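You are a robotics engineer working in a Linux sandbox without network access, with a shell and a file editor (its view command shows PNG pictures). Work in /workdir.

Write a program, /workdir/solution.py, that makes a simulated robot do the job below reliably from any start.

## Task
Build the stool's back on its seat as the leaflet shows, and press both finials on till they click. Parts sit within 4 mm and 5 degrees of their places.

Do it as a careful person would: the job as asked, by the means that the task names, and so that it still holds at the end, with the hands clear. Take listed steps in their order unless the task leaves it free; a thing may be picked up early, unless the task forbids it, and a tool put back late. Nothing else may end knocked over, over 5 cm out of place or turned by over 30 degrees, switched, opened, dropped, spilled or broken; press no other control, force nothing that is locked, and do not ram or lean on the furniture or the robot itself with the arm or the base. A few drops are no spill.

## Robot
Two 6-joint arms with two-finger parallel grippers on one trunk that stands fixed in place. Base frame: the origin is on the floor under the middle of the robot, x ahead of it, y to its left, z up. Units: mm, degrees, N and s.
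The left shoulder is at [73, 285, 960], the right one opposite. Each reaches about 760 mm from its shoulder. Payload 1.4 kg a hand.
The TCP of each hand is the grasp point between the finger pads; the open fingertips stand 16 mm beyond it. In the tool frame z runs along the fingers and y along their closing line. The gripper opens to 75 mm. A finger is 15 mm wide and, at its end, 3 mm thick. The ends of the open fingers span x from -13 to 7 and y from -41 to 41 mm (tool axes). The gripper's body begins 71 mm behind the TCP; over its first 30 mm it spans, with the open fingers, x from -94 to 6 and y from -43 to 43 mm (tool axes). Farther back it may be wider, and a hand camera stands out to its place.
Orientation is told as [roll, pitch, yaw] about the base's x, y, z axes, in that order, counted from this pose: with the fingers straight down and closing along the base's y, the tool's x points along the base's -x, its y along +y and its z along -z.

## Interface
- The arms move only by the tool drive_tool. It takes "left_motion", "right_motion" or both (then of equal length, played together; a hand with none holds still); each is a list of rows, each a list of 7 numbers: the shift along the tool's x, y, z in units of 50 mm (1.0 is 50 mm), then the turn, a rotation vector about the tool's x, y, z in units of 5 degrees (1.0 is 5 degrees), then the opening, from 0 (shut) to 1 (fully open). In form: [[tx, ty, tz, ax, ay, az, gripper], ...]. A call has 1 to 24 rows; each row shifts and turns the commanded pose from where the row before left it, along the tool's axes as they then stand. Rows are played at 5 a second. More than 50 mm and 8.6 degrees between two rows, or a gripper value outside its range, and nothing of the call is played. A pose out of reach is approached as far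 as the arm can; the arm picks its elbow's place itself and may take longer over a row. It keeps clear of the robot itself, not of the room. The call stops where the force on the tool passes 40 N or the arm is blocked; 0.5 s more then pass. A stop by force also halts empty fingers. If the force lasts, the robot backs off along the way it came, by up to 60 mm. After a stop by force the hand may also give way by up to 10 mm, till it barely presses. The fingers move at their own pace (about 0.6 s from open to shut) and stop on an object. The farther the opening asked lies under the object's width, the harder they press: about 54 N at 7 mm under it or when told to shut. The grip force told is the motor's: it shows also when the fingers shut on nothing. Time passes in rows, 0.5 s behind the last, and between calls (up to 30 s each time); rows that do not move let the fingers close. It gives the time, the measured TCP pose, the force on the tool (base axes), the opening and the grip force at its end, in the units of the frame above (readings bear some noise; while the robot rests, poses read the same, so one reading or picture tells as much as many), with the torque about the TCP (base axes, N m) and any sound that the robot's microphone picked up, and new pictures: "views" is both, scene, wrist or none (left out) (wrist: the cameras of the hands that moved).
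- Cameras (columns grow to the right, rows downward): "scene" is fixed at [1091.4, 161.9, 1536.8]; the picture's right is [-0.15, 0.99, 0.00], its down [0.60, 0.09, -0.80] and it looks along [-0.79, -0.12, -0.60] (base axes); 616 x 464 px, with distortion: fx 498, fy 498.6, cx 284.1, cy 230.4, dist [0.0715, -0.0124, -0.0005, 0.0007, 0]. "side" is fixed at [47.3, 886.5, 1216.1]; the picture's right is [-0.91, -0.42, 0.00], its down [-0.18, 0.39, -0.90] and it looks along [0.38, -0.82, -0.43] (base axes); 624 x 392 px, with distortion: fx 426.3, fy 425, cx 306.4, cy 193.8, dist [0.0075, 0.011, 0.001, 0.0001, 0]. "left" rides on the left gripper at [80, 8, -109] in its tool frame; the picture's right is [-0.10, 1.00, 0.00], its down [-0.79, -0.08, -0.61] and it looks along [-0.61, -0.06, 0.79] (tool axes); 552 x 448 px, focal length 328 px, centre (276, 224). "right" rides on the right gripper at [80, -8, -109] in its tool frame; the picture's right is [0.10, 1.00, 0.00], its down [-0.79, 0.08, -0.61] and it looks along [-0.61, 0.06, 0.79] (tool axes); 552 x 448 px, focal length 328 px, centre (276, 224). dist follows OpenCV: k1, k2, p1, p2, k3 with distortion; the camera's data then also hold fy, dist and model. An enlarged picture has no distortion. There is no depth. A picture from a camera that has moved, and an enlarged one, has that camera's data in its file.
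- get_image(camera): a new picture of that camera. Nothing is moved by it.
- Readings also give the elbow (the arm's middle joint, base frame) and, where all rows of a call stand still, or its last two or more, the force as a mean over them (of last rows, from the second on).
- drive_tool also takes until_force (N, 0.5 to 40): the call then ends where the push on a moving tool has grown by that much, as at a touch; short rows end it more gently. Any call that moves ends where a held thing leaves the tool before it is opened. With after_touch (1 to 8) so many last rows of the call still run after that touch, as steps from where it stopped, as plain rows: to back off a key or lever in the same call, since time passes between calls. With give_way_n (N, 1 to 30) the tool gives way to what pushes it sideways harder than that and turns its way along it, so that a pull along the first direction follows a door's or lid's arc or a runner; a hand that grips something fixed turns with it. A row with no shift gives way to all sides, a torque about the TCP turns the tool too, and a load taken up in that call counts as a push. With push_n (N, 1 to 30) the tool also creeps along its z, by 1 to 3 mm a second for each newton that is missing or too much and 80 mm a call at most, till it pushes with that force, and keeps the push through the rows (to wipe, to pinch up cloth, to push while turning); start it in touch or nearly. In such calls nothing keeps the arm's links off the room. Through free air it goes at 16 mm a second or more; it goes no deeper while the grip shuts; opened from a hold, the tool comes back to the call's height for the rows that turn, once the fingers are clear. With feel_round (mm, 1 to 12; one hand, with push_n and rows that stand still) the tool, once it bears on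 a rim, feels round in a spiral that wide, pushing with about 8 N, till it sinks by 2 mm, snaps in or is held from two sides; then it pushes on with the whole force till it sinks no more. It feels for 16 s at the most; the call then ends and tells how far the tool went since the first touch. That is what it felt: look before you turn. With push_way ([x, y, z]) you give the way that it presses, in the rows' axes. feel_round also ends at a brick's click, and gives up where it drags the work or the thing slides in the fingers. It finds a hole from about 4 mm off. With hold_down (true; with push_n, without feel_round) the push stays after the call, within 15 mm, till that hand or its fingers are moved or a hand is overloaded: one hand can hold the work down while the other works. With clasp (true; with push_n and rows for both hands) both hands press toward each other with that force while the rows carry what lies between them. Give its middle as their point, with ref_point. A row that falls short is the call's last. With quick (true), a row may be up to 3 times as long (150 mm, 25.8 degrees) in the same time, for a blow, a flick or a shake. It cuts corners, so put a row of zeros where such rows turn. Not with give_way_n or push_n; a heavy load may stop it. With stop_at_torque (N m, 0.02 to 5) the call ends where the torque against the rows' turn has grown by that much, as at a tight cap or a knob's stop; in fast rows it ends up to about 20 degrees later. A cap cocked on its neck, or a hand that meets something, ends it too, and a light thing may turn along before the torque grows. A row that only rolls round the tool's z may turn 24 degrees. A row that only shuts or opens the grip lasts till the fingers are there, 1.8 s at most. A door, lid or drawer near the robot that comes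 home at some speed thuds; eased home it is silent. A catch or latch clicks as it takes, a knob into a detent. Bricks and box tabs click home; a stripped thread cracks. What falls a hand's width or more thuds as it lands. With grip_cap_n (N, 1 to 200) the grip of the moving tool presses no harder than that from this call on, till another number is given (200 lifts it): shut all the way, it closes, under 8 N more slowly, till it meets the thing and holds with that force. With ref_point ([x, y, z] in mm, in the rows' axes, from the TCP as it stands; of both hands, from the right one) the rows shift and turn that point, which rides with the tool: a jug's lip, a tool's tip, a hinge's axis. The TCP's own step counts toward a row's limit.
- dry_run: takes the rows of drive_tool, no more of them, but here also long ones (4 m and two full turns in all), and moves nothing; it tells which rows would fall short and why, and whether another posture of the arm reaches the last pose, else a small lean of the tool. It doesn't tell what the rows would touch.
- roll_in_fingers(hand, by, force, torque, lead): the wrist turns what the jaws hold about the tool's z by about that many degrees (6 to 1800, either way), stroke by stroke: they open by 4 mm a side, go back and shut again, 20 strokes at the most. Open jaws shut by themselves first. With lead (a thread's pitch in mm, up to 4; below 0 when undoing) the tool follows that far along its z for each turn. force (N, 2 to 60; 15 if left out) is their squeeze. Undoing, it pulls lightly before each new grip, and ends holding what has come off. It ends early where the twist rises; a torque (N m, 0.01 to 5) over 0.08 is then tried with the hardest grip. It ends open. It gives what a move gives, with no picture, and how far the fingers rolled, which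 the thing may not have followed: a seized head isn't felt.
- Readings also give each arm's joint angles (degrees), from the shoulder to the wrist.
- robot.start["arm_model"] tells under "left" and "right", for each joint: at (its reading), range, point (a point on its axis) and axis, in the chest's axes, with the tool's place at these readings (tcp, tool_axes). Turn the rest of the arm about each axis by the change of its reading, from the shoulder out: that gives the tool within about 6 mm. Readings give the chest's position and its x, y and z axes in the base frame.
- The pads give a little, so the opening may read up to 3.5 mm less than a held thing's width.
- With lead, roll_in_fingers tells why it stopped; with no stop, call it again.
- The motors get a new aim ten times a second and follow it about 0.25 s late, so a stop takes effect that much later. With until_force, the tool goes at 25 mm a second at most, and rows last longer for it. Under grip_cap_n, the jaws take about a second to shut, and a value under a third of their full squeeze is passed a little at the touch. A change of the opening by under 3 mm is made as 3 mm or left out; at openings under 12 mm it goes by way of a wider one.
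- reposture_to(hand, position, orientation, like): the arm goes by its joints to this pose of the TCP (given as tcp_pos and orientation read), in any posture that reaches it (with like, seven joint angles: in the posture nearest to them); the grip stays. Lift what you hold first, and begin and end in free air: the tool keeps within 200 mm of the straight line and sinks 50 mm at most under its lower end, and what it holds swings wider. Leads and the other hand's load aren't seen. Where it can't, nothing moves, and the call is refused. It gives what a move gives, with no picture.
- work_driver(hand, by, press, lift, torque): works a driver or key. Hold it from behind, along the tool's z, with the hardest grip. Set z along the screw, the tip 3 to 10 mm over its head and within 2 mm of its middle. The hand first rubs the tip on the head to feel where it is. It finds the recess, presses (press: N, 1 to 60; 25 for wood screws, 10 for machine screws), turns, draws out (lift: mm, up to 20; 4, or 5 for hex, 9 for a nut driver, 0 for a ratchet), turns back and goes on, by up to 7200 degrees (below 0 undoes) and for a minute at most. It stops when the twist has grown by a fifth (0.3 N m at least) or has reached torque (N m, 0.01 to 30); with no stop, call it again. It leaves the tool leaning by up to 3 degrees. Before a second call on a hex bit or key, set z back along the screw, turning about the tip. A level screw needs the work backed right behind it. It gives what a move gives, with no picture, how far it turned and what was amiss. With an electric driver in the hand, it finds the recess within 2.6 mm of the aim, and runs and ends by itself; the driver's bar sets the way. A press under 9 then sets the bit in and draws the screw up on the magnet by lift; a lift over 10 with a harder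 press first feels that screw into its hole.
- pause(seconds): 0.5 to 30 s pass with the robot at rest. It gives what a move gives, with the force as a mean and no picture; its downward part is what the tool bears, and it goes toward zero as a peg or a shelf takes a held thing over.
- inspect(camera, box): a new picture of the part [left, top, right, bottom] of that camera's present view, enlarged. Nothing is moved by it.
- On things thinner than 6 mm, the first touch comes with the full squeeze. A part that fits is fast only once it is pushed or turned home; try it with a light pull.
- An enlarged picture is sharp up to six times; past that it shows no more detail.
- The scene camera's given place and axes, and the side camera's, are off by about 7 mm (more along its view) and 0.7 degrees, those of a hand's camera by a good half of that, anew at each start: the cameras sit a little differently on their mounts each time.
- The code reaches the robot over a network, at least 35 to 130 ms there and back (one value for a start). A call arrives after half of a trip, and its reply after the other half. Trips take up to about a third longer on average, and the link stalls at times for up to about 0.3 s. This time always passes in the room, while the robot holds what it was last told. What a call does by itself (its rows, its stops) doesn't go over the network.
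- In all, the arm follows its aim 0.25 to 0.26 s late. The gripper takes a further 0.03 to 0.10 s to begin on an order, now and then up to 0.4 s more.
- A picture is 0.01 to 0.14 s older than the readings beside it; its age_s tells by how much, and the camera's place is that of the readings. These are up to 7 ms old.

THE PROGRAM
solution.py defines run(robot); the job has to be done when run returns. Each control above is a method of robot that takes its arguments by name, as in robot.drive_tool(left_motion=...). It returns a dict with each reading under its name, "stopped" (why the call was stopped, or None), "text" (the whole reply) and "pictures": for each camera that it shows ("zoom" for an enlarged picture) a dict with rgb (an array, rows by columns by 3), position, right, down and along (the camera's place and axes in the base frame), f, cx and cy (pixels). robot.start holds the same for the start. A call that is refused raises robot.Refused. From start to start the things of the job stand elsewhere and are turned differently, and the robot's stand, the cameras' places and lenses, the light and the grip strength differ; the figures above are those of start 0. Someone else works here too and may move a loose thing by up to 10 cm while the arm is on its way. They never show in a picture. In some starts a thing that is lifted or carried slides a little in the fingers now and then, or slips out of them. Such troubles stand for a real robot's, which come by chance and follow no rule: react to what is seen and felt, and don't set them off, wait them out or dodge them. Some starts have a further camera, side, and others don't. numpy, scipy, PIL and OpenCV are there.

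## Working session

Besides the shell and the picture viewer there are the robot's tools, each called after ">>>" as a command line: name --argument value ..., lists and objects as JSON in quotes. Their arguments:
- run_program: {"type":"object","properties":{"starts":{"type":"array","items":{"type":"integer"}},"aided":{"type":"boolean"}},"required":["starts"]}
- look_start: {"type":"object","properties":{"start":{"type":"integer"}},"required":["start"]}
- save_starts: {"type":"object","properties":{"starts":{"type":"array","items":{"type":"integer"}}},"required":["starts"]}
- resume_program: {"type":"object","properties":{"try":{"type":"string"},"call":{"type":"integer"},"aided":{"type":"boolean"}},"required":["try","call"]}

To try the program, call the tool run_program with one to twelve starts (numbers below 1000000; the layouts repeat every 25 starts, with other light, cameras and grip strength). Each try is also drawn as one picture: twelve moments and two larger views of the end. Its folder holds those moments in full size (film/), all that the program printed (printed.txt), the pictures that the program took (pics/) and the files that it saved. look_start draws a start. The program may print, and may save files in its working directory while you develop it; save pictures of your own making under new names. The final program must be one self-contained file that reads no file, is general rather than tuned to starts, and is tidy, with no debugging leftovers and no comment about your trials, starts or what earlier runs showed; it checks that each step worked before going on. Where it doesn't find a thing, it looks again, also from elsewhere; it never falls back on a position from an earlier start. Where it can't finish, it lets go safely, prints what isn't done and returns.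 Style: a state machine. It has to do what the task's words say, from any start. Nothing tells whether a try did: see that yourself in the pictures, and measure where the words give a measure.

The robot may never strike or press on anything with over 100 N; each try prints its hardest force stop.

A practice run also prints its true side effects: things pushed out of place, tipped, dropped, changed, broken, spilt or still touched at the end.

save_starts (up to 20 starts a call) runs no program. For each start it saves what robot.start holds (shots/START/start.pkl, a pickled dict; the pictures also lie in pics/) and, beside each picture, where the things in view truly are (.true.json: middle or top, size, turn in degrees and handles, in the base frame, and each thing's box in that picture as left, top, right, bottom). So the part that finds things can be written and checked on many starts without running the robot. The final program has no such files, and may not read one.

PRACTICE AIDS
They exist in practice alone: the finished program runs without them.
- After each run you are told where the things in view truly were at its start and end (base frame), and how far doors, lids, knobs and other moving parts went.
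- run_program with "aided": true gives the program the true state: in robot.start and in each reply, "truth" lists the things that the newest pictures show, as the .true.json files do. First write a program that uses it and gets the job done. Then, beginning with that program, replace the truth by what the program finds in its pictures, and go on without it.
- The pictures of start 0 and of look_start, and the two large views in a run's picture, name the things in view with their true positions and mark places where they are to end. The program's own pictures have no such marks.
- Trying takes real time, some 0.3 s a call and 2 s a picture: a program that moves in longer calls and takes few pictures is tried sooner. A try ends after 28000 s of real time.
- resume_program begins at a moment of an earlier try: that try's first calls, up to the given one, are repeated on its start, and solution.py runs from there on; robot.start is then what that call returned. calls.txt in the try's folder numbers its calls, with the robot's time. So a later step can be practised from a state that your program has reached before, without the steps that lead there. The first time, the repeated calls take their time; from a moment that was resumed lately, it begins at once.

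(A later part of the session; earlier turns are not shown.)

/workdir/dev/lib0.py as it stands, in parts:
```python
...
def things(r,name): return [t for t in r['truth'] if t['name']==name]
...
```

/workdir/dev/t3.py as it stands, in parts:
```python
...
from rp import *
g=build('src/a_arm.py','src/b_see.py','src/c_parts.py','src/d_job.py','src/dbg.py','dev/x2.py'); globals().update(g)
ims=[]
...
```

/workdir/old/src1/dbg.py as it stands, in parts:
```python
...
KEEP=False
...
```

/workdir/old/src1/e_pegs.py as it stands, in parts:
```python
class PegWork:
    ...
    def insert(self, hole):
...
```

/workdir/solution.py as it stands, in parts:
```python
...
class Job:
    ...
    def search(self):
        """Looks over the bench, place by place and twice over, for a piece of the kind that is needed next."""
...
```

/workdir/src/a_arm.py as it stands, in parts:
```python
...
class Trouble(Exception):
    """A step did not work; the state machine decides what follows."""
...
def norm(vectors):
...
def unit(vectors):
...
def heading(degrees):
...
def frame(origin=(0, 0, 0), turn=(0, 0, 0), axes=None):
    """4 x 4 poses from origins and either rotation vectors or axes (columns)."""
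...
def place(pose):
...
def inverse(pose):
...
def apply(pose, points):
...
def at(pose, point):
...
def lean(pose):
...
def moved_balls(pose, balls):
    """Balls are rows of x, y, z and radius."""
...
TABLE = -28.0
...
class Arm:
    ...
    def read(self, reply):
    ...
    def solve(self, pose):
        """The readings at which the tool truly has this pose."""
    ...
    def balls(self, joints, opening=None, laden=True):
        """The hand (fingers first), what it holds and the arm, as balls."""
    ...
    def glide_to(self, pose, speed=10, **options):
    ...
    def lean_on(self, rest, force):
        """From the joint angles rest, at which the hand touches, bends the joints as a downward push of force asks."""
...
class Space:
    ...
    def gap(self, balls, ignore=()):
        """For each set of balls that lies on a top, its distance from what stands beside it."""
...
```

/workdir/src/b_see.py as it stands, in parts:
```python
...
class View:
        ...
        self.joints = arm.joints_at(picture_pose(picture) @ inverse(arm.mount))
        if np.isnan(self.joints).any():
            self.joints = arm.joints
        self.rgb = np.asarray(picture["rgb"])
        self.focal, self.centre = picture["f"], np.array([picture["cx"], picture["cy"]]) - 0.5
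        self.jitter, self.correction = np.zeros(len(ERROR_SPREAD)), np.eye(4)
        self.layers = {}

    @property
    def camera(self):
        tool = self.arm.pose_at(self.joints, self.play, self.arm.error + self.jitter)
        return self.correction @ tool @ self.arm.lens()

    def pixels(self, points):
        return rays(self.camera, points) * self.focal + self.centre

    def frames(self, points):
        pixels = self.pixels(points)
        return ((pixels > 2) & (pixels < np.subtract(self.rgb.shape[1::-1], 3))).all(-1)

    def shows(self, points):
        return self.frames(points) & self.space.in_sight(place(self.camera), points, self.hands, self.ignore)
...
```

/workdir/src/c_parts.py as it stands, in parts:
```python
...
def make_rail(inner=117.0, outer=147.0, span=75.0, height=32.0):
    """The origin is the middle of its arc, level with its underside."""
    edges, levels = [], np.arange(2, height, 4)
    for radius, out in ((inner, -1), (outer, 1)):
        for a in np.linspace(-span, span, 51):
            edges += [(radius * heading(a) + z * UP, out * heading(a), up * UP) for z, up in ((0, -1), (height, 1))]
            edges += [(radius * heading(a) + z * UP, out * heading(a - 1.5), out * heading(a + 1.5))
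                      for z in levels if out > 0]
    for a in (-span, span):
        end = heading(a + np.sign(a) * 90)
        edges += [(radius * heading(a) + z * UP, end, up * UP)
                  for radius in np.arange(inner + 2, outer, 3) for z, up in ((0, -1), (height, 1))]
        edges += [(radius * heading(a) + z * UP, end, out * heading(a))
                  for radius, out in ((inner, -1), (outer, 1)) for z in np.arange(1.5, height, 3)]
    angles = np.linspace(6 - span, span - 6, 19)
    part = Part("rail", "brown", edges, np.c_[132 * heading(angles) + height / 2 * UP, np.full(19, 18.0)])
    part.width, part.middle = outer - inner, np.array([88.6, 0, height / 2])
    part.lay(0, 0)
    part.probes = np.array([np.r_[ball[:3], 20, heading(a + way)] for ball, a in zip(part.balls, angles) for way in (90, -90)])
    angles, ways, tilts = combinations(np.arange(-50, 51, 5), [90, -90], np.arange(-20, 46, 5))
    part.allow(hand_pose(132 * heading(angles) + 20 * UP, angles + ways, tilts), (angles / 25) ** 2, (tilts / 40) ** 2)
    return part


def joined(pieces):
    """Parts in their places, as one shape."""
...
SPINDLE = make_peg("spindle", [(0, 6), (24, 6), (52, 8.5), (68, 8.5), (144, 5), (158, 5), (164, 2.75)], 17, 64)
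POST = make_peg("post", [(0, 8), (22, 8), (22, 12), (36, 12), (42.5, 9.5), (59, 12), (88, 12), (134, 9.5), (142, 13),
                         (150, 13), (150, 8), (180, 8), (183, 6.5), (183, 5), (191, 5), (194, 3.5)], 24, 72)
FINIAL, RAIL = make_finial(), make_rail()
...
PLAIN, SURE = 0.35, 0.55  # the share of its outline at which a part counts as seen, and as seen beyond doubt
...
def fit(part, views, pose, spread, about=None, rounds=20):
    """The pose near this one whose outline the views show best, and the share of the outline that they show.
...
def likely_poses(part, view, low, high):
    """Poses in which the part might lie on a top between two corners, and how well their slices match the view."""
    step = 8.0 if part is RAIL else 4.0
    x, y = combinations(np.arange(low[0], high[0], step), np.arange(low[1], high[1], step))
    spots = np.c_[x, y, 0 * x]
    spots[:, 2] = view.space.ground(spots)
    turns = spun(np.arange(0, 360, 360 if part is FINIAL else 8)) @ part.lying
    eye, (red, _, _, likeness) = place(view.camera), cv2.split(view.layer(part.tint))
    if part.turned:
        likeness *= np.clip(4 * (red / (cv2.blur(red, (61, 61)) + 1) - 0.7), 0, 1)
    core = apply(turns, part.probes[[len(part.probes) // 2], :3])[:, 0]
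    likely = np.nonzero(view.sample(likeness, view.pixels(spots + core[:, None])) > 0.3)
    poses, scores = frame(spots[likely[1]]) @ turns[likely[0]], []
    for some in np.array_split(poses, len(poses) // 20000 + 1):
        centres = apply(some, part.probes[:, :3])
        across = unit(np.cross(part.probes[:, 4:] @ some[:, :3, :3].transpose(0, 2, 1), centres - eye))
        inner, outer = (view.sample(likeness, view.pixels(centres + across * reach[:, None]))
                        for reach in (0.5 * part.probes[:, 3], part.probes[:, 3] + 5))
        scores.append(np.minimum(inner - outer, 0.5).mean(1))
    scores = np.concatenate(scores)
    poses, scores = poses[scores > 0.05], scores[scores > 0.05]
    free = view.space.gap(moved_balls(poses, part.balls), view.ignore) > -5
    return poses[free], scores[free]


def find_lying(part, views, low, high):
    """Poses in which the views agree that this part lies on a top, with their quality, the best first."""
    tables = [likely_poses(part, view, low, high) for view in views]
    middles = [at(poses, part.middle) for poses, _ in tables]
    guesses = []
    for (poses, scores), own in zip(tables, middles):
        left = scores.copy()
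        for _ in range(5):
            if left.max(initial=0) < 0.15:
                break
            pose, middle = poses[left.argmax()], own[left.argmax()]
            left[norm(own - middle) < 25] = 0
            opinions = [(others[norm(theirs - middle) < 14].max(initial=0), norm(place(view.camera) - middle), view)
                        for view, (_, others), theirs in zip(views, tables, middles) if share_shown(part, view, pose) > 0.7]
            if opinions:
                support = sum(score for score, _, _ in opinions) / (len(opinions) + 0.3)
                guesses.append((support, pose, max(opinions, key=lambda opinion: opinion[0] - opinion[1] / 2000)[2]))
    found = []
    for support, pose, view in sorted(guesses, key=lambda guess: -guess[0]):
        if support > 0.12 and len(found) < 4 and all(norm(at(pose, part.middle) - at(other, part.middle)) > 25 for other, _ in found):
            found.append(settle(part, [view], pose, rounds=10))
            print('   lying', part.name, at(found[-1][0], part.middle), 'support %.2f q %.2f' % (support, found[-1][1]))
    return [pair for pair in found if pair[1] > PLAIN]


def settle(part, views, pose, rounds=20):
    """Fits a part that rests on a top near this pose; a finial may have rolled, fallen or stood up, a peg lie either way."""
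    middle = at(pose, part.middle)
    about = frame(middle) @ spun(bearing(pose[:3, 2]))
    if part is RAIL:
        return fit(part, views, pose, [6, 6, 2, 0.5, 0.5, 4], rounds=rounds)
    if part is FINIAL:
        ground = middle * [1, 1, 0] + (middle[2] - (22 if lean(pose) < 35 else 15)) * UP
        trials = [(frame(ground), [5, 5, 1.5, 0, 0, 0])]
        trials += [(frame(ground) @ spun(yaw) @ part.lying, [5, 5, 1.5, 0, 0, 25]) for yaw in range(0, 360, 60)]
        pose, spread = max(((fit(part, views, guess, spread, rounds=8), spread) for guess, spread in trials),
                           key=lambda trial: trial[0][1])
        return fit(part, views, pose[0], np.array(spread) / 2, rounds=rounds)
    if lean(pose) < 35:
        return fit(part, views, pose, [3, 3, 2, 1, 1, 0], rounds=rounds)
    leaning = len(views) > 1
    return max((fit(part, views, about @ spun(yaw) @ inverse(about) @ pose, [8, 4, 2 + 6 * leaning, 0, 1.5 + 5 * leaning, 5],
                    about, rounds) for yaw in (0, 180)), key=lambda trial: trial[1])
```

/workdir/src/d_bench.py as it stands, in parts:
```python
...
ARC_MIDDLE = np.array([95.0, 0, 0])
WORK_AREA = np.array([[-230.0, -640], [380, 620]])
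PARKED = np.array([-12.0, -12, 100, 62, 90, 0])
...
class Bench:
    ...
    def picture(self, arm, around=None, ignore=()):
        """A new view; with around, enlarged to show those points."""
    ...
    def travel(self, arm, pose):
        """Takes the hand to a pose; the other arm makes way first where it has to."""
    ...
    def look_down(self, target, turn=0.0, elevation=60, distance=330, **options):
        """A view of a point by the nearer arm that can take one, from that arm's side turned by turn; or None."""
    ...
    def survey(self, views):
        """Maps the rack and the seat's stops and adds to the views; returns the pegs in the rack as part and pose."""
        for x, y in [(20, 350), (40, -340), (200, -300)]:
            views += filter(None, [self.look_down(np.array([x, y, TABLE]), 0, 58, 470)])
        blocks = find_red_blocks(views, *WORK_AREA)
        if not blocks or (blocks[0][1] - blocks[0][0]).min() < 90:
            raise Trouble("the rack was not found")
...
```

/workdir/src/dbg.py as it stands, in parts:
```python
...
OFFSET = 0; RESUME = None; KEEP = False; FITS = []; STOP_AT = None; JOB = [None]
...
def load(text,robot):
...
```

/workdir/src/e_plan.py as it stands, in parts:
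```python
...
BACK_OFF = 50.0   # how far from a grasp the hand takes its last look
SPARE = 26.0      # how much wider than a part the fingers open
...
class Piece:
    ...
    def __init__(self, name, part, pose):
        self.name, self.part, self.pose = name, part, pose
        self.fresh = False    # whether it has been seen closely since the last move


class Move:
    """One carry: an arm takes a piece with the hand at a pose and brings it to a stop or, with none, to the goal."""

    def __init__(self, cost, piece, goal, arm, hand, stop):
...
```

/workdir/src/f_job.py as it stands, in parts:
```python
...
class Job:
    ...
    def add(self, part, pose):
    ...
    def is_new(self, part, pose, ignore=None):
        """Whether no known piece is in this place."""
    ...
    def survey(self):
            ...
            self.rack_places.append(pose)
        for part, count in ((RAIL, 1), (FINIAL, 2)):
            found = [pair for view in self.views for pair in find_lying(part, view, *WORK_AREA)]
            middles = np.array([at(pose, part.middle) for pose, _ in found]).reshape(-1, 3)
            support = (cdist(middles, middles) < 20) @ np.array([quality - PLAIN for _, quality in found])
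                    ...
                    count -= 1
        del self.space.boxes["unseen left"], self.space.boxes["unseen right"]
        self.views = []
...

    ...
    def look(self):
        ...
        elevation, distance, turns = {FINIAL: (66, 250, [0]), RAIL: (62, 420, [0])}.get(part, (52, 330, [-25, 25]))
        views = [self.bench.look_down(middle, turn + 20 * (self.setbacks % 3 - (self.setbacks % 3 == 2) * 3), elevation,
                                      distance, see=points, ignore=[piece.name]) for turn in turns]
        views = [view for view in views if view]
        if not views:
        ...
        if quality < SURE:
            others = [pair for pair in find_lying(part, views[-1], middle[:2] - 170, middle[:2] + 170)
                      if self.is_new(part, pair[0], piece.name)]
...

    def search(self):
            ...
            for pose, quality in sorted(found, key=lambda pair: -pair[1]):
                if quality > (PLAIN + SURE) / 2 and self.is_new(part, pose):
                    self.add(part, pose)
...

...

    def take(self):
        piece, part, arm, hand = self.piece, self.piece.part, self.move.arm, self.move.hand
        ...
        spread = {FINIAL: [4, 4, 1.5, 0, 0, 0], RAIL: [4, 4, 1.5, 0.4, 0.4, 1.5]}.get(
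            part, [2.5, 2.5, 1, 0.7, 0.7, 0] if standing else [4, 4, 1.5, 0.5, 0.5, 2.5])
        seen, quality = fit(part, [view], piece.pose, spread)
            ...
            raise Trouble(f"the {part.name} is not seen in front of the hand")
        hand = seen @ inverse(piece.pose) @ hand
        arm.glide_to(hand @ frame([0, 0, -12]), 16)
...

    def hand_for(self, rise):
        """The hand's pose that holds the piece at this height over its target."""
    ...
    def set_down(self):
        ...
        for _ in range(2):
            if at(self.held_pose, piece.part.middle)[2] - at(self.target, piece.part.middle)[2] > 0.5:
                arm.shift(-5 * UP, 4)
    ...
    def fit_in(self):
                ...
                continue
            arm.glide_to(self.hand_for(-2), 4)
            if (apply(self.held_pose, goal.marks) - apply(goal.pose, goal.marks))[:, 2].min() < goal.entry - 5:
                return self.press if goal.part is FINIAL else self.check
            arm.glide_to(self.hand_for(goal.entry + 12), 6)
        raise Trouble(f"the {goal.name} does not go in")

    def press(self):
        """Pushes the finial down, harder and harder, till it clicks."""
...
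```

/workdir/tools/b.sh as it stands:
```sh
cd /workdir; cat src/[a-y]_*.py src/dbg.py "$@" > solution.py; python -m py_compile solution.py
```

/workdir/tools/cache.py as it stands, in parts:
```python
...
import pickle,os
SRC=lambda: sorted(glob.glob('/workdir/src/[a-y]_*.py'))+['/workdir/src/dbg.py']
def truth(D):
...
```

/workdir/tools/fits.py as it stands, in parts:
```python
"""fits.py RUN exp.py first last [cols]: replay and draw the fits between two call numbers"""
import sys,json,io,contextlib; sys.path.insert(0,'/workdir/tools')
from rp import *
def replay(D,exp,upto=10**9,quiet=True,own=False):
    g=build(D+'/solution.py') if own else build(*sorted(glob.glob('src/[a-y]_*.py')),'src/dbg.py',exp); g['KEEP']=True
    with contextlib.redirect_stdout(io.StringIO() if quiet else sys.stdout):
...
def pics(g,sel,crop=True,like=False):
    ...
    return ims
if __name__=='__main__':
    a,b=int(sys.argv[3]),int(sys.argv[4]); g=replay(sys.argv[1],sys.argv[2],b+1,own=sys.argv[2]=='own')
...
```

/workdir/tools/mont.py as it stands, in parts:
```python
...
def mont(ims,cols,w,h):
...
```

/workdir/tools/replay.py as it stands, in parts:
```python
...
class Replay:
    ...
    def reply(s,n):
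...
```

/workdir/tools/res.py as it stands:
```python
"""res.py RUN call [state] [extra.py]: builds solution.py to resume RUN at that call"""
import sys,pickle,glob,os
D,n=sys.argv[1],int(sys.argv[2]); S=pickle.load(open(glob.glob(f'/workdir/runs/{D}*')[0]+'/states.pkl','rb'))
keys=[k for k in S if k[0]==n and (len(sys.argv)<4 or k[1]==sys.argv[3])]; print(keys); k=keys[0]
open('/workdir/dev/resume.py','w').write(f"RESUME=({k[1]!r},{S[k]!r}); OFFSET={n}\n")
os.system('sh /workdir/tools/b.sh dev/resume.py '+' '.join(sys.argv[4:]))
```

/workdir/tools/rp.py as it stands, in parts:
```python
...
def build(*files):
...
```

```bash
cd /workdir && python - <<'E'
p='src/c_parts.py'; s=open(p).read()
s=s.replace('''        likeness *= np.clip(4 * (red / (cv2.blur(red, (61, 61)) + 1) - 0.7), 0, 1)
''','''        likeness *= np.clip(4 * (red / (cv2.blur(red, (61, 61)) + 1) - 0.7), 0, 1)
    for ball in [ball for name, balls in view.space.things.items() if name not in view.ignore for ball in balls]:
        if view.frames(ball[None, :3])[0]:
            radius = (ball[3] + 5) * view.focal / norm(ball[:3] - eye) + 2
            cv2.circle(likeness, view.pixels(ball[None, :3])[0].astype(int).tolist(), int(radius), 0, -1)
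''')
s=s.replace('''    poses, scores = poses[scores > 0.05], scores[scores > 0.05]
    free = view.space.gap(moved_balls(poses, part.balls), view.ignore) > -5
    return poses[free], scores[free]
''','''    poses, scores = poses[scores > 0.05], scores[scores > 0.05]
    free = view.space.gap(moved_balls(poses, part.balls), view.ignore) > -8
    return poses[free], scores[free]
''')
s=s.replace('''    part.probes = np.array([np.r_[ball[:3], 20, heading(a + way)] for ball, a in zip(part.balls, angles) for way in (90, -90)])
''','''    ends = [np.r_[ball[:3], 16, way * unit(ball[:3] * [1, 1, 0])] for ball in part.balls[[0, -1]] for way in (1, -1)]
    sides = [np.r_[ball[:3], 20, heading(a + way)] for ball, a in zip(part.balls, angles) for way in (90, -90)]
    part.probes = np.array(2 * ends + sides + 2 * ends)
''')
s=s.replace("return fit(part, views, pose, [6, 6, 2, 0.5, 0.5, 4], rounds=rounds)","return fit(part, views, pose, [6, 6, 1, 0.3, 0.3, 7], frame(place(pose)), rounds + 4)")
open(p,'w').write(s)
E
export OMP_NUM_THREADS=1; python dev/t12.py 014_start0 014_start13 > tmp/o1 2>&1 & OMP_NUM_THREADS=1 python dev/t12.py 014_start5 014_start20 > tmp/o2 2>&1; wait; cat tmp/o1 tmp/o2 | grep -v '^p '
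```

```text
014_start0 [('rail', [6, 319], 154), ('finial', [66, -513], -75), ('finial', [-119, -359], 82)]
   lying rail [  7.  322.4 -13. ] support 0.32 q 0.94
   lying rail [  7.5 322.5 -14.1] support 0.24 q 0.94
   lying rail [  7.7 322.6 -14.5] support 0.21 q 0.96
   lying rail [  7.5 322.5 -14. ] support 0.20 q 0.95
   lying finial [  62.4 -520.6  -14.2] support 0.34 q 0.93
   lying finial [-122.8 -368.7  -13.2] support 0.27 q 0.94
   lying finial [ -93.5 -653.7  -10.1] support 0.23 q 0.59
   lying finial [116.9   2.7  15.5] support 0.23 q 0.52
  t 15.8
014_start13 [('rail', [0, 356], 118), ('finial', [-113, -344], -146), ('finial', [-159, -230], -95)]
   lying rail [ -6.6 363.2 -13.7] support 0.32 q 0.96
   lying rail [ -6.3 361.5 -12.4] support 0.32 q 0.94
   lying rail [ -6.6 363.  -13.5] support 0.27 q 0.96
   lying rail [ -7.4 361.6 -10.3] support 0.26 q 0.93
   lying finial [118.7  10.   16. ] support 0.23 q 0.44
   lying finial [118.3  27.4  12.6] support 0.19 q 0.44
   lying finial [  64.9 -123.2   15.2] support 0.18 q 0.38
   lying finial [96.3 89.5 13.8] support 0.18 q 0.34
  t 16.6
014_start5 [('rail', [79, 321], -36), ('finial', [206, -60], 156), ('finial', [-140, -248], -105)]
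   lying rail [ 75.2 327.  -13.7] support 0.28 q 0.96
   lying rail [ 75.5 327.  -14. ] support 0.25 q 0.96
   lying rail [ 74.7 326.8 -12.9] support 0.25 q 0.95
   lying rail [ 75.1 326.9 -13.7] support 0.22 q 0.95
   lying finial [210.7 -61.6 -14. ] support 0.33 q 0.70
   lying finial [ -20.1 -654.   -11.4] support 0.26 q 0.66
   lying finial [ -80.6 -653.5  -10.3] support 0.22 q 0.45
   lying finial [-134.3 -655.2  -10.7] support 0.21 q 0.59
  t 15.3
014_start20 [('rail', [-14, 393], 69), ('finial', [285, -356], 121), ('finial', [-84, -436], -136)]
   lying rail [-18.5 399.5 -10.4] support 0.32 q 0.93
   lying rail [-17.6 400.1 -12.1] support 0.31 q 0.93
   lying rail [-17.6 399.8 -12. ] support 0.31 q 0.93
   lying rail [-17.3 399.9 -13.1] support 0.29 q 0.92
   lying finial [ -86.4 -439.7  -14.1] support 0.38 q 0.95
   lying finial [ 291.3 -366.4  -11.7] support 0.30 q 0.95
   lying finial [118.   -2.6  13.8] support 0.24 q 0.46
   lying finial [101.3  87.4  14.6] support 0.20 q 0.46
  t 17.2
```

```bash
cd /workdir && python - <<'E'
p='src/c_parts.py'; s=open(p).read()
import re
s=re.sub(r"            print\('   lying'.*\n","",s)
s=s.replace("    return [pair for pair in found if pair[1] > PLAIN]\n","    return sorted((pair for pair in found if pair[1] > SURE), key=lambda pair: -pair[1])\n")
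open(p,'w').write(s)
p='src/d_bench.py'; s=open(p).read()
s=s.replace("WORK_AREA = np.array([[-230.0, -640], [380, 620]])","WORK_AREA = np.array([[-230.0, -610], [350, 600]])")
s=s.replace('''        for x, y in [(20, 350), (40, -340), (200, -300)]:
            views += filter(None, [self.look_down(np.array([x, y, TABLE]), 0, 58, 470)])
''','''        for x, y, elevation in [(20, 350, 58), (-110, -340, 74), (40, -340, 60), (220, -300, 54)]:
            views += filter(None, [self.look_down(np.array([x, y, TABLE]), 0, elevation, 450, above=19)])
''')
open(p,'w').write(s)
p='src/f_job.py'; s=open(p).read()
a=s.index("        for part, count in ((RAIL, 1), (FINIAL, 2)):"); b=s.index("        del self.space.boxes[")
s=s[:a]+'''        for part, count, views in ((RAIL, 1, self.views[-7:]), (FINIAL, 2, self.views)):
            for pose, _ in find_lying(part, views, *WORK_AREA):
                if count and self.is_new(part, pose):
                    self.add(part, pose)
                    count -= 1
'''+s[b:]
s=s.replace("find_lying(part, views[-1], middle[:2] - 170, middle[:2] + 170)","find_lying(part, views, middle[:2] - 170, middle[:2] + 170)")
s=s.replace("find_lying(part, view, *WORK_AREA)\n            if part in","find_lying(part, [view], *WORK_AREA)\n            if part in")
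s=s.replace("if quality > (PLAIN + SURE) / 2 and self.is_new","if quality > SURE and self.is_new")
s=s.replace('''        views = [self.bench.look_down(middle, turn + 20 * (self.setbacks % 3 - (self.setbacks % 3 == 2) * 3), elevation,
                                      distance, see=points, ignore=[piece.name]) for turn in turns]
''','''        aside = (0, 20, -20)[self.setbacks % 3]
        views = [self.bench.look_down(middle, turn + aside, elevation, distance, see=points, ignore=[piece.name]) for turn in turns]
''')
s=s.replace("part, [2.5, 2.5, 1, 0.7, 0.7, 0] if standing else [4, 4, 1.5, 0.5, 0.5, 2.5])","part, [5, 5, 1, 0.7, 0.7, 0] if standing else [5, 5, 1.5, 0.5, 0.5, 2.5])")
open(p,'w').write(s)
E
cat > dev/stop2.py <<'E'
STOP_AT=lambda s,n: n=='take' and len(s.placed)>=3
E
sh tools/b.sh dev/stop2.py
```

```text
(no output)
```

>>> run_program --starts '[0,13]' --aided true

```text
start 0: the program ran to its end; ended at 297 s after 145 calls; force stops 0; side effects: none; picture: runs/015_start0/film.png
truly, at the start (base frame, mm): back post middle [475.0, -340.0, 842.0], turned -90.0 degrees; spindle middle [405.0, -200.0, 827.0], turned -90.0 degrees; spindle middle [335.0, -270.0, 827.0], turned -90.0 degrees; spindle middle [405.0, -270.0, 827.0], turned -90.0 degrees; spindle middle [405.0, -340.0, 827.0], turned -90.0 degrees; spindle middle [475.0, -270.0, 827.0], turned -90.0 degrees; spindle middle [335.0, -200.0, 827.0], turned -90.0 degrees; back post middle [475.0, -200.0, 842.0], turned -90.0 degrees; back rail middle [357.0, 369.0, 756.0], turned 154.0 degrees; ball finial middle [417.0, -463.0, 754.0], turned -75.0 degrees; ball finial middle [231.0, -309.0, 754.0], turned 82.0 degrees; stool seat middle [358.0, 50.0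, 754.0], turned -90.0 degrees
truly, at the end (base frame, mm): back post middle [475.0, -340.0, 842.0], turned -90.0 degrees; spindle middle [465.0, 114.0, 830.0], turned 0.0 degrees; spindle middle [335.0, -270.0, 827.0], turned -90.0 degrees; spindle middle [405.0, -270.0, 827.0], turned -90.0 degrees; spindle middle [480.0, 72.0, 830.0], turned -45.0 degrees; spindle middle [475.0, -270.0, 827.0], turned -90.0 degrees; spindle middle [437.0, 149.0, 830.0], turned -52.0 degrees; back post middle [475.0, -200.0, 842.0], turned -90.0 degrees; back rail middle [357.0, 369.0, 756.0], turned 154.0 degrees; ball finial middle [417.0, -463.0, 754.0], turned -75.0 degrees; ball finial middle [231.0, -309.0, 754.0], turned 82.0 degrees; stool seat middle [358.0, 50.0, 754.0], turned -90.0 degrees; leaflet middle [660.0, 316.0, 873.0], turned -86.0 degrees
  approach left 3 miss [-1.6  0.8 -1.5] bias [ 0.  -0.3 -0.3 -0.1 -0.2  0. ]
   fit spindle #79 lr [ 86.6 101.6   4.9] moved [ 1.2  1.1 -0.5] lean 0.1@-6 yaw 37.6 q 0.82
   approach left 2 miss [-0.2  0.4 -0. ] bias [ 0.2 -0.3 -0.4 -0.1  0.   0.1]
   fit spindle #83 lr [86.3 99.4  7.3] moved [-0.2  0.3  0.5] lean 0.4@89 yaw 37.4 q 0.83
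CHECK #84 t=171 
   release: off [ 0.8 -0.1  1.2] lean 0.3@76 yaw 37.5 F [-2.6  2.2  6. ] w 15.2
   fit spindle #88 lr [ 87.5  99.7 -19.5] moved [-0.4 -0.1  0.5] lean 0.8@-169 yaw 37.5 q 0.93
TAKE #88 t=175 right spindle no. 8 at [  52.3 -253.5   60.6] cost 7 tilt 54 head -7 -> spindle 5
   fit spindle #91 r [  50.4 -255.   -22.6] moved [-2.1 -0.3  0.4] lean 0.9@101 yaw 0.0 q 0.60
   approach right 2 miss [-2.7 -0.1 -3. ] bias [-0.3 -0.4 -0.2 -0.  -0.1 -0.2]
FIT_IN #96 t=197 
   fit spindle #102 rl [118.3  59.3  30.4] moved [-0.4 -0.3 -0.2] lean 1.2@146 yaw 88.9 q 0.86
   approach right 3 miss [ 0.1 -1.6  0.3] bias [-0.1  0.2 -0.6  0.3  0.1 -0.1]
   fit spindle #107 rl [117.   62.8   7.1] moved [ 0.8  1.  -0.3] lean 0.7@108 yaw 89.8 q 0.84
   approach right 1 miss [-0.1 -0.4 -0.5] bias [-0.1  0.2 -0.6  0.2  0.  -0.2]
   fit spindle #110 rl [115.   64.1   6.7] moved [-0.3  0.2  0.2] lean 0.3@60 yaw 89.9 q 0.85
CHECK #111 t=226 
   release: off [0.4 0.2 0.8] lean 0.6@38 yaw 89.9 F [-0.2 -1.6  4.7] w 15.6
   fit spindle #115 rl [115.   64.3 -21. ] moved [-0.9 -0.4 -1. ] lean 0.5@-179 yaw 90.0 q 0.94
TAKE #115 t=230 right spindle no. 3 at [  52.2 -394.8   60.6] cost 6 tilt 54 head 22 -> spindle 4
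   fit spindle #119 r [  54.2 -394.4  -23.3] moved [ 2.4  1.  -0.3] lean 0.5@56 yaw -0.0 q 0.93
   approach right 2 miss [-1.1 -0.8 -1.3] bias [ 0.1 -0.3 -0.4  0.1  0.2  0.1]
FIT_IN #124 t=256 
   fit spindle #130 rl [124.2  14.4  22.6] moved [-1.9 -2.6 -2.2] lean 2.7@61 yaw 45.2 q 0.84
   approach right 3 miss [-0.1  1.5  0.3] bias [-0.1 -0.  -0.3 -0.1  0.   0. ]
   fit spindle #135 rl [131.1  24.2   7.3] moved [ 0.3 -0.3 -0.2] lean 0.9@-139 yaw 45.2 q 0.85
   approach right 3 miss [0.4 0.7 0.4] bias [-0.1 -0.  -0.2 -0.2  0.4 -0.1]
   fit spindle #140 rl [130.6  23.2   7.4] moved [ 0.2 -0.1  0. ] lean 0.3@-74 yaw 45.0 q 0.88
CHECK #141 t=292 
   release: off [ 0.2 -0.7  0.7] lean 0.2@-85 yaw 45.0 F [-2.  -1.7  3.5] w 15.1
   fit spindle #145 rl [130.2  22.3 -19.3] moved [-0.3  0.4  0.7] lean 0.5@132 yaw 45.0 q 0.97
TAKE #145 t=297 right spindle no. 4 at [ -18.4 -323.7   60.6] cost 6 tilt 54 head 52 -> spindle 3
END #145 t=297 placed 3

start 13: the program ran to its end; ended at 236 s after 114 calls; force stops 0; side effects: none; picture: runs/015_start13/film.png
truly, at the start (base frame, mm): back post middle [575.0, -290.0, 842.0], turned -90.0 degrees; spindle middle [505.0, -150.0, 827.0], turned -90.0 degrees; spindle middle [435.0, -220.0, 827.0], turned -90.0 degrees; spindle middle [505.0, -220.0, 827.0], turned -90.0 degrees; spindle middle [505.0, -290.0, 827.0], turned -90.0 degrees; spindle middle [575.0, -220.0, 827.0], turned -90.0 degrees; spindle middle [435.0, -150.0, 827.0], turned -90.0 degrees; back post middle [575.0, -150.0, 842.0], turned -90.0 degrees; back rail middle [449.0, 456.0, 756.0], turned 118.0 degrees; ball finial middle [336.0, -244.0, 754.0], turned -146.0 degrees; ball finial middle [290.0, -130.0, 754.0], turned -95.0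 degrees; stool seat middle [457.0, 100.0, 754.0], turned -90.0 degrees
truly, at the end (base frame, mm): back post middle [575.0, -290.0, 842.0], turned -90.0 degrees; spindle middle [505.0, -150.0, 827.0], turned -90.0 degrees; spindle middle [435.0, -220.0, 827.0], turned -90.0 degrees; spindle middle [505.0, -220.0, 827.0], turned -90.0 degrees; spindle middle [570.0, 172.0, 843.0], turned -39.0 degrees; spindle middle [575.0, -220.0, 827.0], turned -90.0 degrees; spindle middle [537.0, 199.0, 830.0], turned -56.0 degrees; back post middle [575.0, -150.0, 842.0], turned -90.0 degrees; back rail middle [449.0, 456.0, 756.0], turned 118.0 degrees; ball finial middle [336.0, -244.0, 754.0], turned -146.0 degrees; ball finial middle [290.0, -130.0, 754.0], turned -95.0 degrees; stool seat middle [458.0, 100.0, 754.0], turned -90.0 degrees; leaflet middle [757.0, 435.0, 873.0], turned -83.0 degrees
.6] foot [-389.  -397.3  196.5] lens [ 4.7 -1.8 -6.3  0.6  0.1  0. ] sag [-0.  -0.2  0.2] white [102.9 100.8  96. ] 8:1.1 8:0.5 7:1.4 8:1.7 7:1.1 5:1.4
SURVEY #38 t=59 
  boxes [('block 0', -50.0, -427.0, 154.0, -211.0), ('block 1', -104.0, -190.0, -29.0, -169.0)]
   pos [ 123.  -394.4] pos [ 122.3 -254.1] spi [ -19.3 -253.2] spi [ 121.8 -324.8] spi [  50.8 -253.9] spi [  51.9 -394.6] spi [ -19.2 -323.9] spi [  51.3 -324. ] rai [ -7.4 363.9] -152 fin [-120.4 -346.7] 0 fin [-169.2 -244.7] 0 early []
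TAKE #59 t=90 left spindle no. 3 at [ -19.3 -253.2   60.6] cost 6 tilt 54 head -52 -> spindle 6
   fit spindle #64 l [ -10.3 -259.6  -23.1] moved [ 8.9 -6.6 -0.1] lean 0.2@-124 yaw -0.0 q 0.78
   approach left 1 miss [0.4 1.8 0.1] bias [ 0.   0.1 -0.1 -0.  -0.1  0.1]
FIT_IN #68 t=137 
   fit spindle #74 lr [77.4 98.3 22.7] moved [-0.9 -1.7  5.5] lean 3.5@-8 yaw 37.6 q 0.87
   approach left 3 miss [-0.4  0.7 -0.4] bias [ 0.2 -0.1 -0.1 -0.6  0.   0.1]
   fit spindle #79 lr [ 87.6 102.2   7. ] moved [0.8 1.  0.2] lean 0.3@-130 yaw 37.6 q 0.86
   approach left 2 miss [ 0.3 -0.6 -0.4] bias [ 0.2 -0.2 -0.  -0.6  0.1  0.1]
   fit spindle #83 lr [86.5 98.9  6.7] moved [-0.1  0.2 -0.1] lean 0.2@45 yaw 37.7 q 0.88
CHECK #84 t=170 
   release: off [ 2.9 -0.8  8.1] lean 1.1@165 yaw 37.6 F [-5.   1.3  8. ] w 15.4
   fit spindle #88 lr [ 87.5  99.5 -19.3] moved [-0.1 -0.6  0.7] lean 0.8@-146 yaw 37.5 q 0.94
TAKE #88 t=176 right spindle no. 6 at [  51.9 -394.6   60.6] cost 7 tilt 58 head 0 -> spindle 5
   fit spindle #91 r [  33.9 -397.3  -23. ] moved [-18.6  -2.2   0. ] lean 0.5@140 yaw 0.0 q 0.77
   approach right 2 miss [-2.3 -1.1 -2.5] bias [ 0.1 -0.1 -0.1 -0.4  0.2 -0. ]
FIT_IN #96 t=199 
   fit spindle #104 rl [121.4  73.3  24.8] moved [12.  14.4 -3.1] lean 3.6@49 yaw 52.6 q 0.83
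   approach right 3 miss [-0.3  0.7 -0.5] bias [-0.1  0.3 -0.1 -0.4 -0.   0.1]
solution.py:607: RuntimeWarning: invalid value encountered in log
  doubt = costs + np.log(np.linalg.det(blocks))[:, None]
   fit spindle #109 rl [115.1  65.    6.4] moved [0.7 0.3 0.2] lean 0.4@41 yaw 52.3 q 0.92
CHECK #110 t=231 
   release: off [ 4.3  3.5 13. ] lean 2.2@-134 yaw 52.8 F [-1.5 -1.4  4. ] w 14.8
   fit spindle #114 rl [115.5  64.2  -7. ] moved [ 4.5  7.5 12.6] lean 6.1@62 yaw 52.4 q 0.94
the spindle 5 does not sit right
RECOVER #114 t=235 
GIVE_UP #114 t=235 
not done: spindle 5, spindle 4, spindle 3, spindle 2, spindle 1, left post, right post, rail, left finial, right finial
END #114 t=235 placed 1
```

```bash
cd /workdir && cat > tools/sf.py <<'E'
"""sf.py RUN call state last: resume from a checkpoint offline with the present code; draws the fits"""
import sys; sys.path.insert(0,'/workdir/tools')
from fits import *
import pickle
def from_state(D,n,state,last,own=False,quiet=False,patch=None):
    D=glob.glob(f'/workdir/runs/{D}*')[0]
    g=build(D+'/solution.py') if own else build(*sorted(glob.glob('/workdir/src/[a-y]_*.py')),'/workdir/src/dbg.py')
    import re; m=re.search(r'OFFSET=(\d+)',open(D+'/solution.py').read()); off=int(m.group(1)) if m else 0
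    S=pickle.load(open(D+'/states.pkl','rb')); R=Replay(D,last-off); R.n=n-off; R.start=R.reply(n-off)
    g.update(KEEP=True,RESUME=(state,S[n,state]),OFFSET=n)
    if patch: patch(g)
    with contextlib.redirect_stdout(io.StringIO() if quiet else sys.stdout):
        try: g['run'](R)
        except End as e: print(e)
    return g
if __name__=='__main__':
    g=from_state(sys.argv[1],int(sys.argv[2]),sys.argv[3],int(sys.argv[4]),own='own' in sys.argv)
    ims=pics(g,lambda n:True); cv2.imwrite('/workdir/tmp/a.png',mont(ims,min(4,len(ims)),448,448))
E
rm -f tmp/a.png; python tools/sf.py 015_start13 88 take 114; ls runs/015_start13/pics | tail -32 | grep png | tr '\n' ' '
```

```text
TAKE #88 t=0 right spindle no. 6 at [  51.9 -394.6   60.6] cost 7 tilt 58 head 0 -> spindle 5
   fit spindle #91 r [  33.9 -397.3  -23. ] moved [-18.6  -2.2   0. ] lean 0.5@140 yaw 0.0 q 0.77
   approach right 2 miss [-2.3 -1.1 -2.5] bias [ 0.1 -0.1 -0.1 -0.4  0.2 -0. ]
FIT_IN #96 t=199 
   fit spindle #104 rl [121.4  73.3  24.8] moved [12.  14.4 -3.1] lean 3.6@49 yaw 52.6 q 0.83
   approach right 3 miss [-0.3  0.7 -0.5] bias [-0.1  0.3 -0.1 -0.4 -0.   0.1]
   fit spindle #109 rl [115.1  65.    6.4] moved [0.7 0.3 0.2] lean 0.4@41 yaw 52.3 q 0.92
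CHECK #110 t=231 
   release: off [ 4.3  3.5 13. ] lean 2.2@-134 yaw 52.8 F [-1.5 -1.4  4. ] w 14.8
   fit spindle #114 rl [115.5  64.2  -7. ] moved [ 4.5  7.5 12.6] lean 6.1@62 yaw 52.4 q 0.94
the spindle 5 does not sit right
RECOVER #114 t=235 
GIVE_UP #114 t=235 
not done: spindle 5, spindle 4, spindle 3, spindle 2, spindle 1, left post, right post, rail, left finial, right finial
END #114 t=235 placed 1
081_left.png 092_left.png 093_zoom.png 098_left.png 099_zoom.png 103_left.png 104_zoom.png 109_left.png 110_zoom.png 114_right.png 128_right.png 129_zoom.png 134_right.png 135_zoom.png 140_right.png 141_zoom.png sol:607: RuntimeWarning: invalid value encountered in log
```

View /workdir/tmp/a.png

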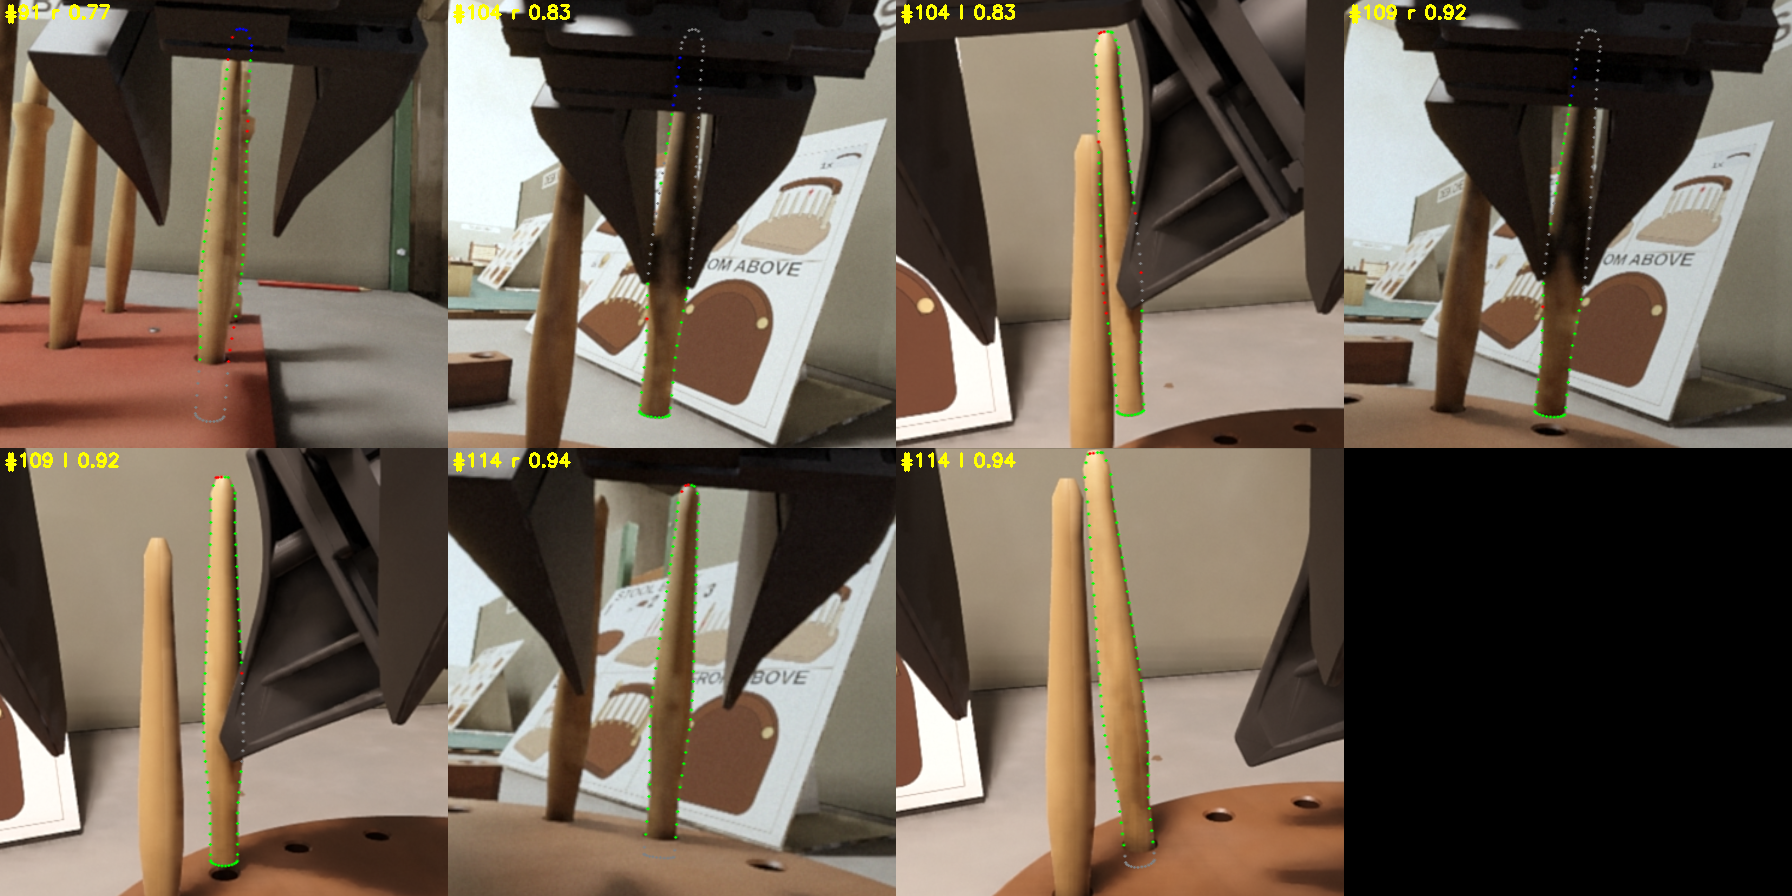

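```bash
cd /workdir && python - <<'E'
p='src/b_see.py'; s=open(p).read()
s=s.replace("np.log(np.linalg.det(blocks))[:, None]","np.linalg.slogdet(blocks)[1][:, None]")
open(p,'w').write(s)
p='src/f_job.py'; s=open(p).read()
a=s.index("    def take(self):"); b=s.index("        hand = seen @ inverse(piece.pose) @ hand")
s=s[:a]+'''    def last_look(self):
        """Where the hand's camera sees the piece; pegs in the rack are first placed by all of them together."""
        piece, part, pose = self.piece, self.piece.part, self.piece.pose
        group = [each for each in self.loose if each.racked] if piece.racked else [piece]
        view = self.bench.picture(self.move.arm, ignore=[each.name for each in group])
        spread = {FINIAL: [5, 5, 1.5, 0, 0, 0], RAIL: [5, 5, 1.5, 0.4, 0.4, 1.5]}.get(part, [5, 5, 1.5, 0.5, 0.5, 2.5])
        if piece.racked:
            pegs = joined([(each.part, each.pose) for each in group])
            pose = fit(pegs, [view], np.eye(4), [6, 6, 2.5, 0.3, 0.3, 0.7], frame(at(pose, part.middle)))[0] @ pose
            spread = [0.8, 0.8, 0.3, 0.4, 0.4, 0]
        pose, quality = fit(part, [view], pose, spread)
        if quality < (PLAIN if piece.racked else SURE):
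            raise Trouble(f"the {part.name} is not seen in front of the hand")
        return pose

    def take(self):
        piece, part, arm, hand = self.piece, self.piece.part, self.move.arm, self.move.hand
        arm.opening, piece.fresh = part.width + SPARE, False
        self.bench.travel(arm, hand @ frame([0, 0, -BACK_OFF]))
        seen = self.last_look()
'''+s[b:]
s=s.replace('''            arm.glide_to(self.hand_for(-2), 4)
            if (apply(self.held_pose, goal.marks) - apply(goal.pose, goal.marks))[:, 2].min() < goal.entry - 5:
                return self.press if goal.part is FINIAL else self.check
''','''            arm.glide_to(self.hand_for(-2), 4)
            if self.height < goal.entry - 4:
                return self.press if goal.part is FINIAL else self.seat
''')
s=s.replace('''    def press(self):''','''    def seat(self):
        """Pushes a piece that sticks on its way down, lightly and straight."""
        arm = self.move.arm
        for force in (1, 3, 5, 8, 11, 14):
            if self.height < 2:
                break
            arm.lean_on(arm.solve(self.hand_for(self.height - 3)), force)
        if force > 3:
            arm.lean_on(arm.joints, 0)
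        return self.check

    def press(self):''')
s=s.replace('''    def hand_for(self, rise):''','''    @property
    def height(self):
        """How far the held piece is above its target."""
        return (at(self.held_pose, self.piece.part.middle) - at(self.target, self.piece.part.middle))[2]

    def hand_for(self, rise):''')
s=s.replace('''            if at(self.held_pose, piece.part.middle)[2] - at(self.target, piece.part.middle)[2] > 0.5:''','''            if self.height > 0.5:''')
open(p,'w').write(s)
p='src/e_plan.py'; s=open(p).read()
s=s.replace('''        self.fresh = False    # whether it has been seen closely since the last move
''','''        self.fresh = False    # whether it has been seen closely since the last move

    @property
    def racked(self):
        return self.part in (SPINDLE, POST) and lean(self.pose) < 35 and norm(place(self.pose)) > 170
''')
open(p,'w').write(s)
E
python tools/sf.py 015_start13 88 take 92; python tools/sf.py 015_start0 88 take 92;  python tools/sf.py 015_start0 115 take 120; cat > dev/t14.py <<'E'
import sys; sys.path.insert(0,'tools')
from sf import *
import cProfile,pstats
pr=cProfile.Profile(); pr.enable(); g=from_state('015_start13',59,'take',88); pr.disable()
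pstats.Stats(pr).sort_stats('cumtime').print_stats(22)
E
python dev/t14.py | cut -c1-150; sed -n 58,70p runs/015_start13/calls.txt | cut -c1-120
```

```text
TAKE #88 t=0 right spindle no. 6 at [  51.9 -394.6   60.6] cost 7 tilt 58 head 0 -> spindle 5
   fit group #91 r [ 2.6  1.4 -7.9] moved [ 0.9  1.7 -4.6] lean 0.6@92 yaw -0.3 q 0.71
   fit spindle #91 r [  52.7 -394.3  -27. ] moved [ 0.2 -0.1 -0.1] lean 1.0@95 yaw -0.3 q 0.62
end of log
TAKE #88 t=0 right spindle no. 8 at [  52.3 -253.5   60.6] cost 7 tilt 54 head -7 -> spindle 5
   fit group #91 r [ 0.2 -0.5 -3.3] moved [-2.7 -0.3  0.5] lean 1.0@53 yaw -0.6 q 0.73
   fit spindle #91 r [  49.2 -255.1  -23.3] moved [-0.2 -0.1  0. ] lean 1.0@56 yaw -0.6 q 0.60
end of log
TAKE #115 t=0 right spindle no. 3 at [  52.2 -394.8   60.6] cost 6 tilt 54 head 22 -> spindle 4
   fit group #119 r [ 2.5 -1.3 -7.4] moved [-2.7 -2.  -5.4] lean 0.3@99 yaw -0.9 q 0.85
   fit spindle #119 r [  48.8 -397.5  -28.1] moved [-0.1 -0.3  0. ] lean 0.5@115 yaw -0.9 q 0.92
end of log
TAKE #59 t=0 left spindle no. 3 at [ -19.3 -253.2   60.6] cost 6 tilt 54 head -52 -> spindle 6
   fit group #64 l [ 4.  -4.2  3. ] moved [ 7.8 -3.   5.7] lean 0.5@99 yaw 0.7 q 0.68
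   fit spindle #64 l [ -11.7 -258.1  -17.9] moved [ 0.2 -0.4 -0. ] lean 0.5@125 yaw 0.7 q 0.70
   approach left 2 miss [ 1.  -1.7 -4.9] bias [ 0.1 -1.1  1.2 -0.9  0.4  0.6]
FIT_IN #69 t=140 
diverged at 70: drive_tool vs pause
         911699 function calls (899305 primitive calls) in 2.753 seconds

   Ordered by: cumulative time
   List reduced from 1964 to 22 due to restriction <22>

   ncalls  tottime  percall  cumtime  percall filename:lineno(function)
        1    0.000    0.000    2.754    2.754 /workdir/tools/sf.py:5(from_state)
        1    0.000    0.000    1.974    1.974 sol:1739(run)
        1    0.000    0.000    1.965    1.965 sol:1315(run)
        2    0.000    0.000    1.965    0.982 sol:1720(state)
        1    0.000    0.000    1.717    1.717 sol:1459(take)
        1    0.000    0.000    1.399    1.399 sol:1444(last_look)
        2    0.000    0.000    1.383    0.692 sol:1677(fit)
        2    0.009    0.005    1.355    0.677 sol:855(fit)
       40    0.005    0.000    1.150    0.029 sol:873(ranked)
       42    0.310    0.007    1.132    0.027 sol:837(edge_scores)
        1    0.000    0.000    0.715    0.715 /workdir/tools/rp.py:5(build)
    265/2    0.004    0.000    0.675    0.338 {built-in method builtins.exec}
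        1    0.001    0.001    0.675    0.675 sol:1(<module>)
        2    0.000    0.000    0.523    0.262 sol:1053(travel)
        3    0.038    0.013    0.506    0.169 sol:437(route)
      210    0.080    0.000    0.502    0.002 sol:844(<genexpr>)
      168    0.026    0.000    0.399    0.002 sol:528(sample)
    332/2    0.002    0.000    0.396    0.198 <frozen importlib._bootstrap>:1349(_find_and_load)
    103/2    0.000    0.000    0.396    0.198 {built-in method builtins.__import__}
    331/2    0.002    0.000    0.396    0.198 <frozen importlib._bootstrap>:1304(_find_and_load_unlocked)
    795/3    0.002    0.000    0.396    0.132 <frozen importlib._bootstrap>:480(_call_with_frames_removed)
    313/3    0.001    0.000    0.395    0.132 <frozen importlib._bootstrap>:911(_load_unlocked)


58 90.4 s pause
59 90.5 s get_image
60 118.5 s drive_tool
61 120.1 s pause
62 124.7 s drive_tool
63 126.3 s pause
64 126.4 s get_image
65 129.2 s drive_tool
66 132.6 s drive_tool
67 134.0 s drive_tool
68 137.2 s drive_tool
69 140.5 s drive_tool
70 142.1 s pause
```

```bash
cd /workdir && python tools/res.py 015_start0 145 take
```

```text
[(145, 'take')]
```

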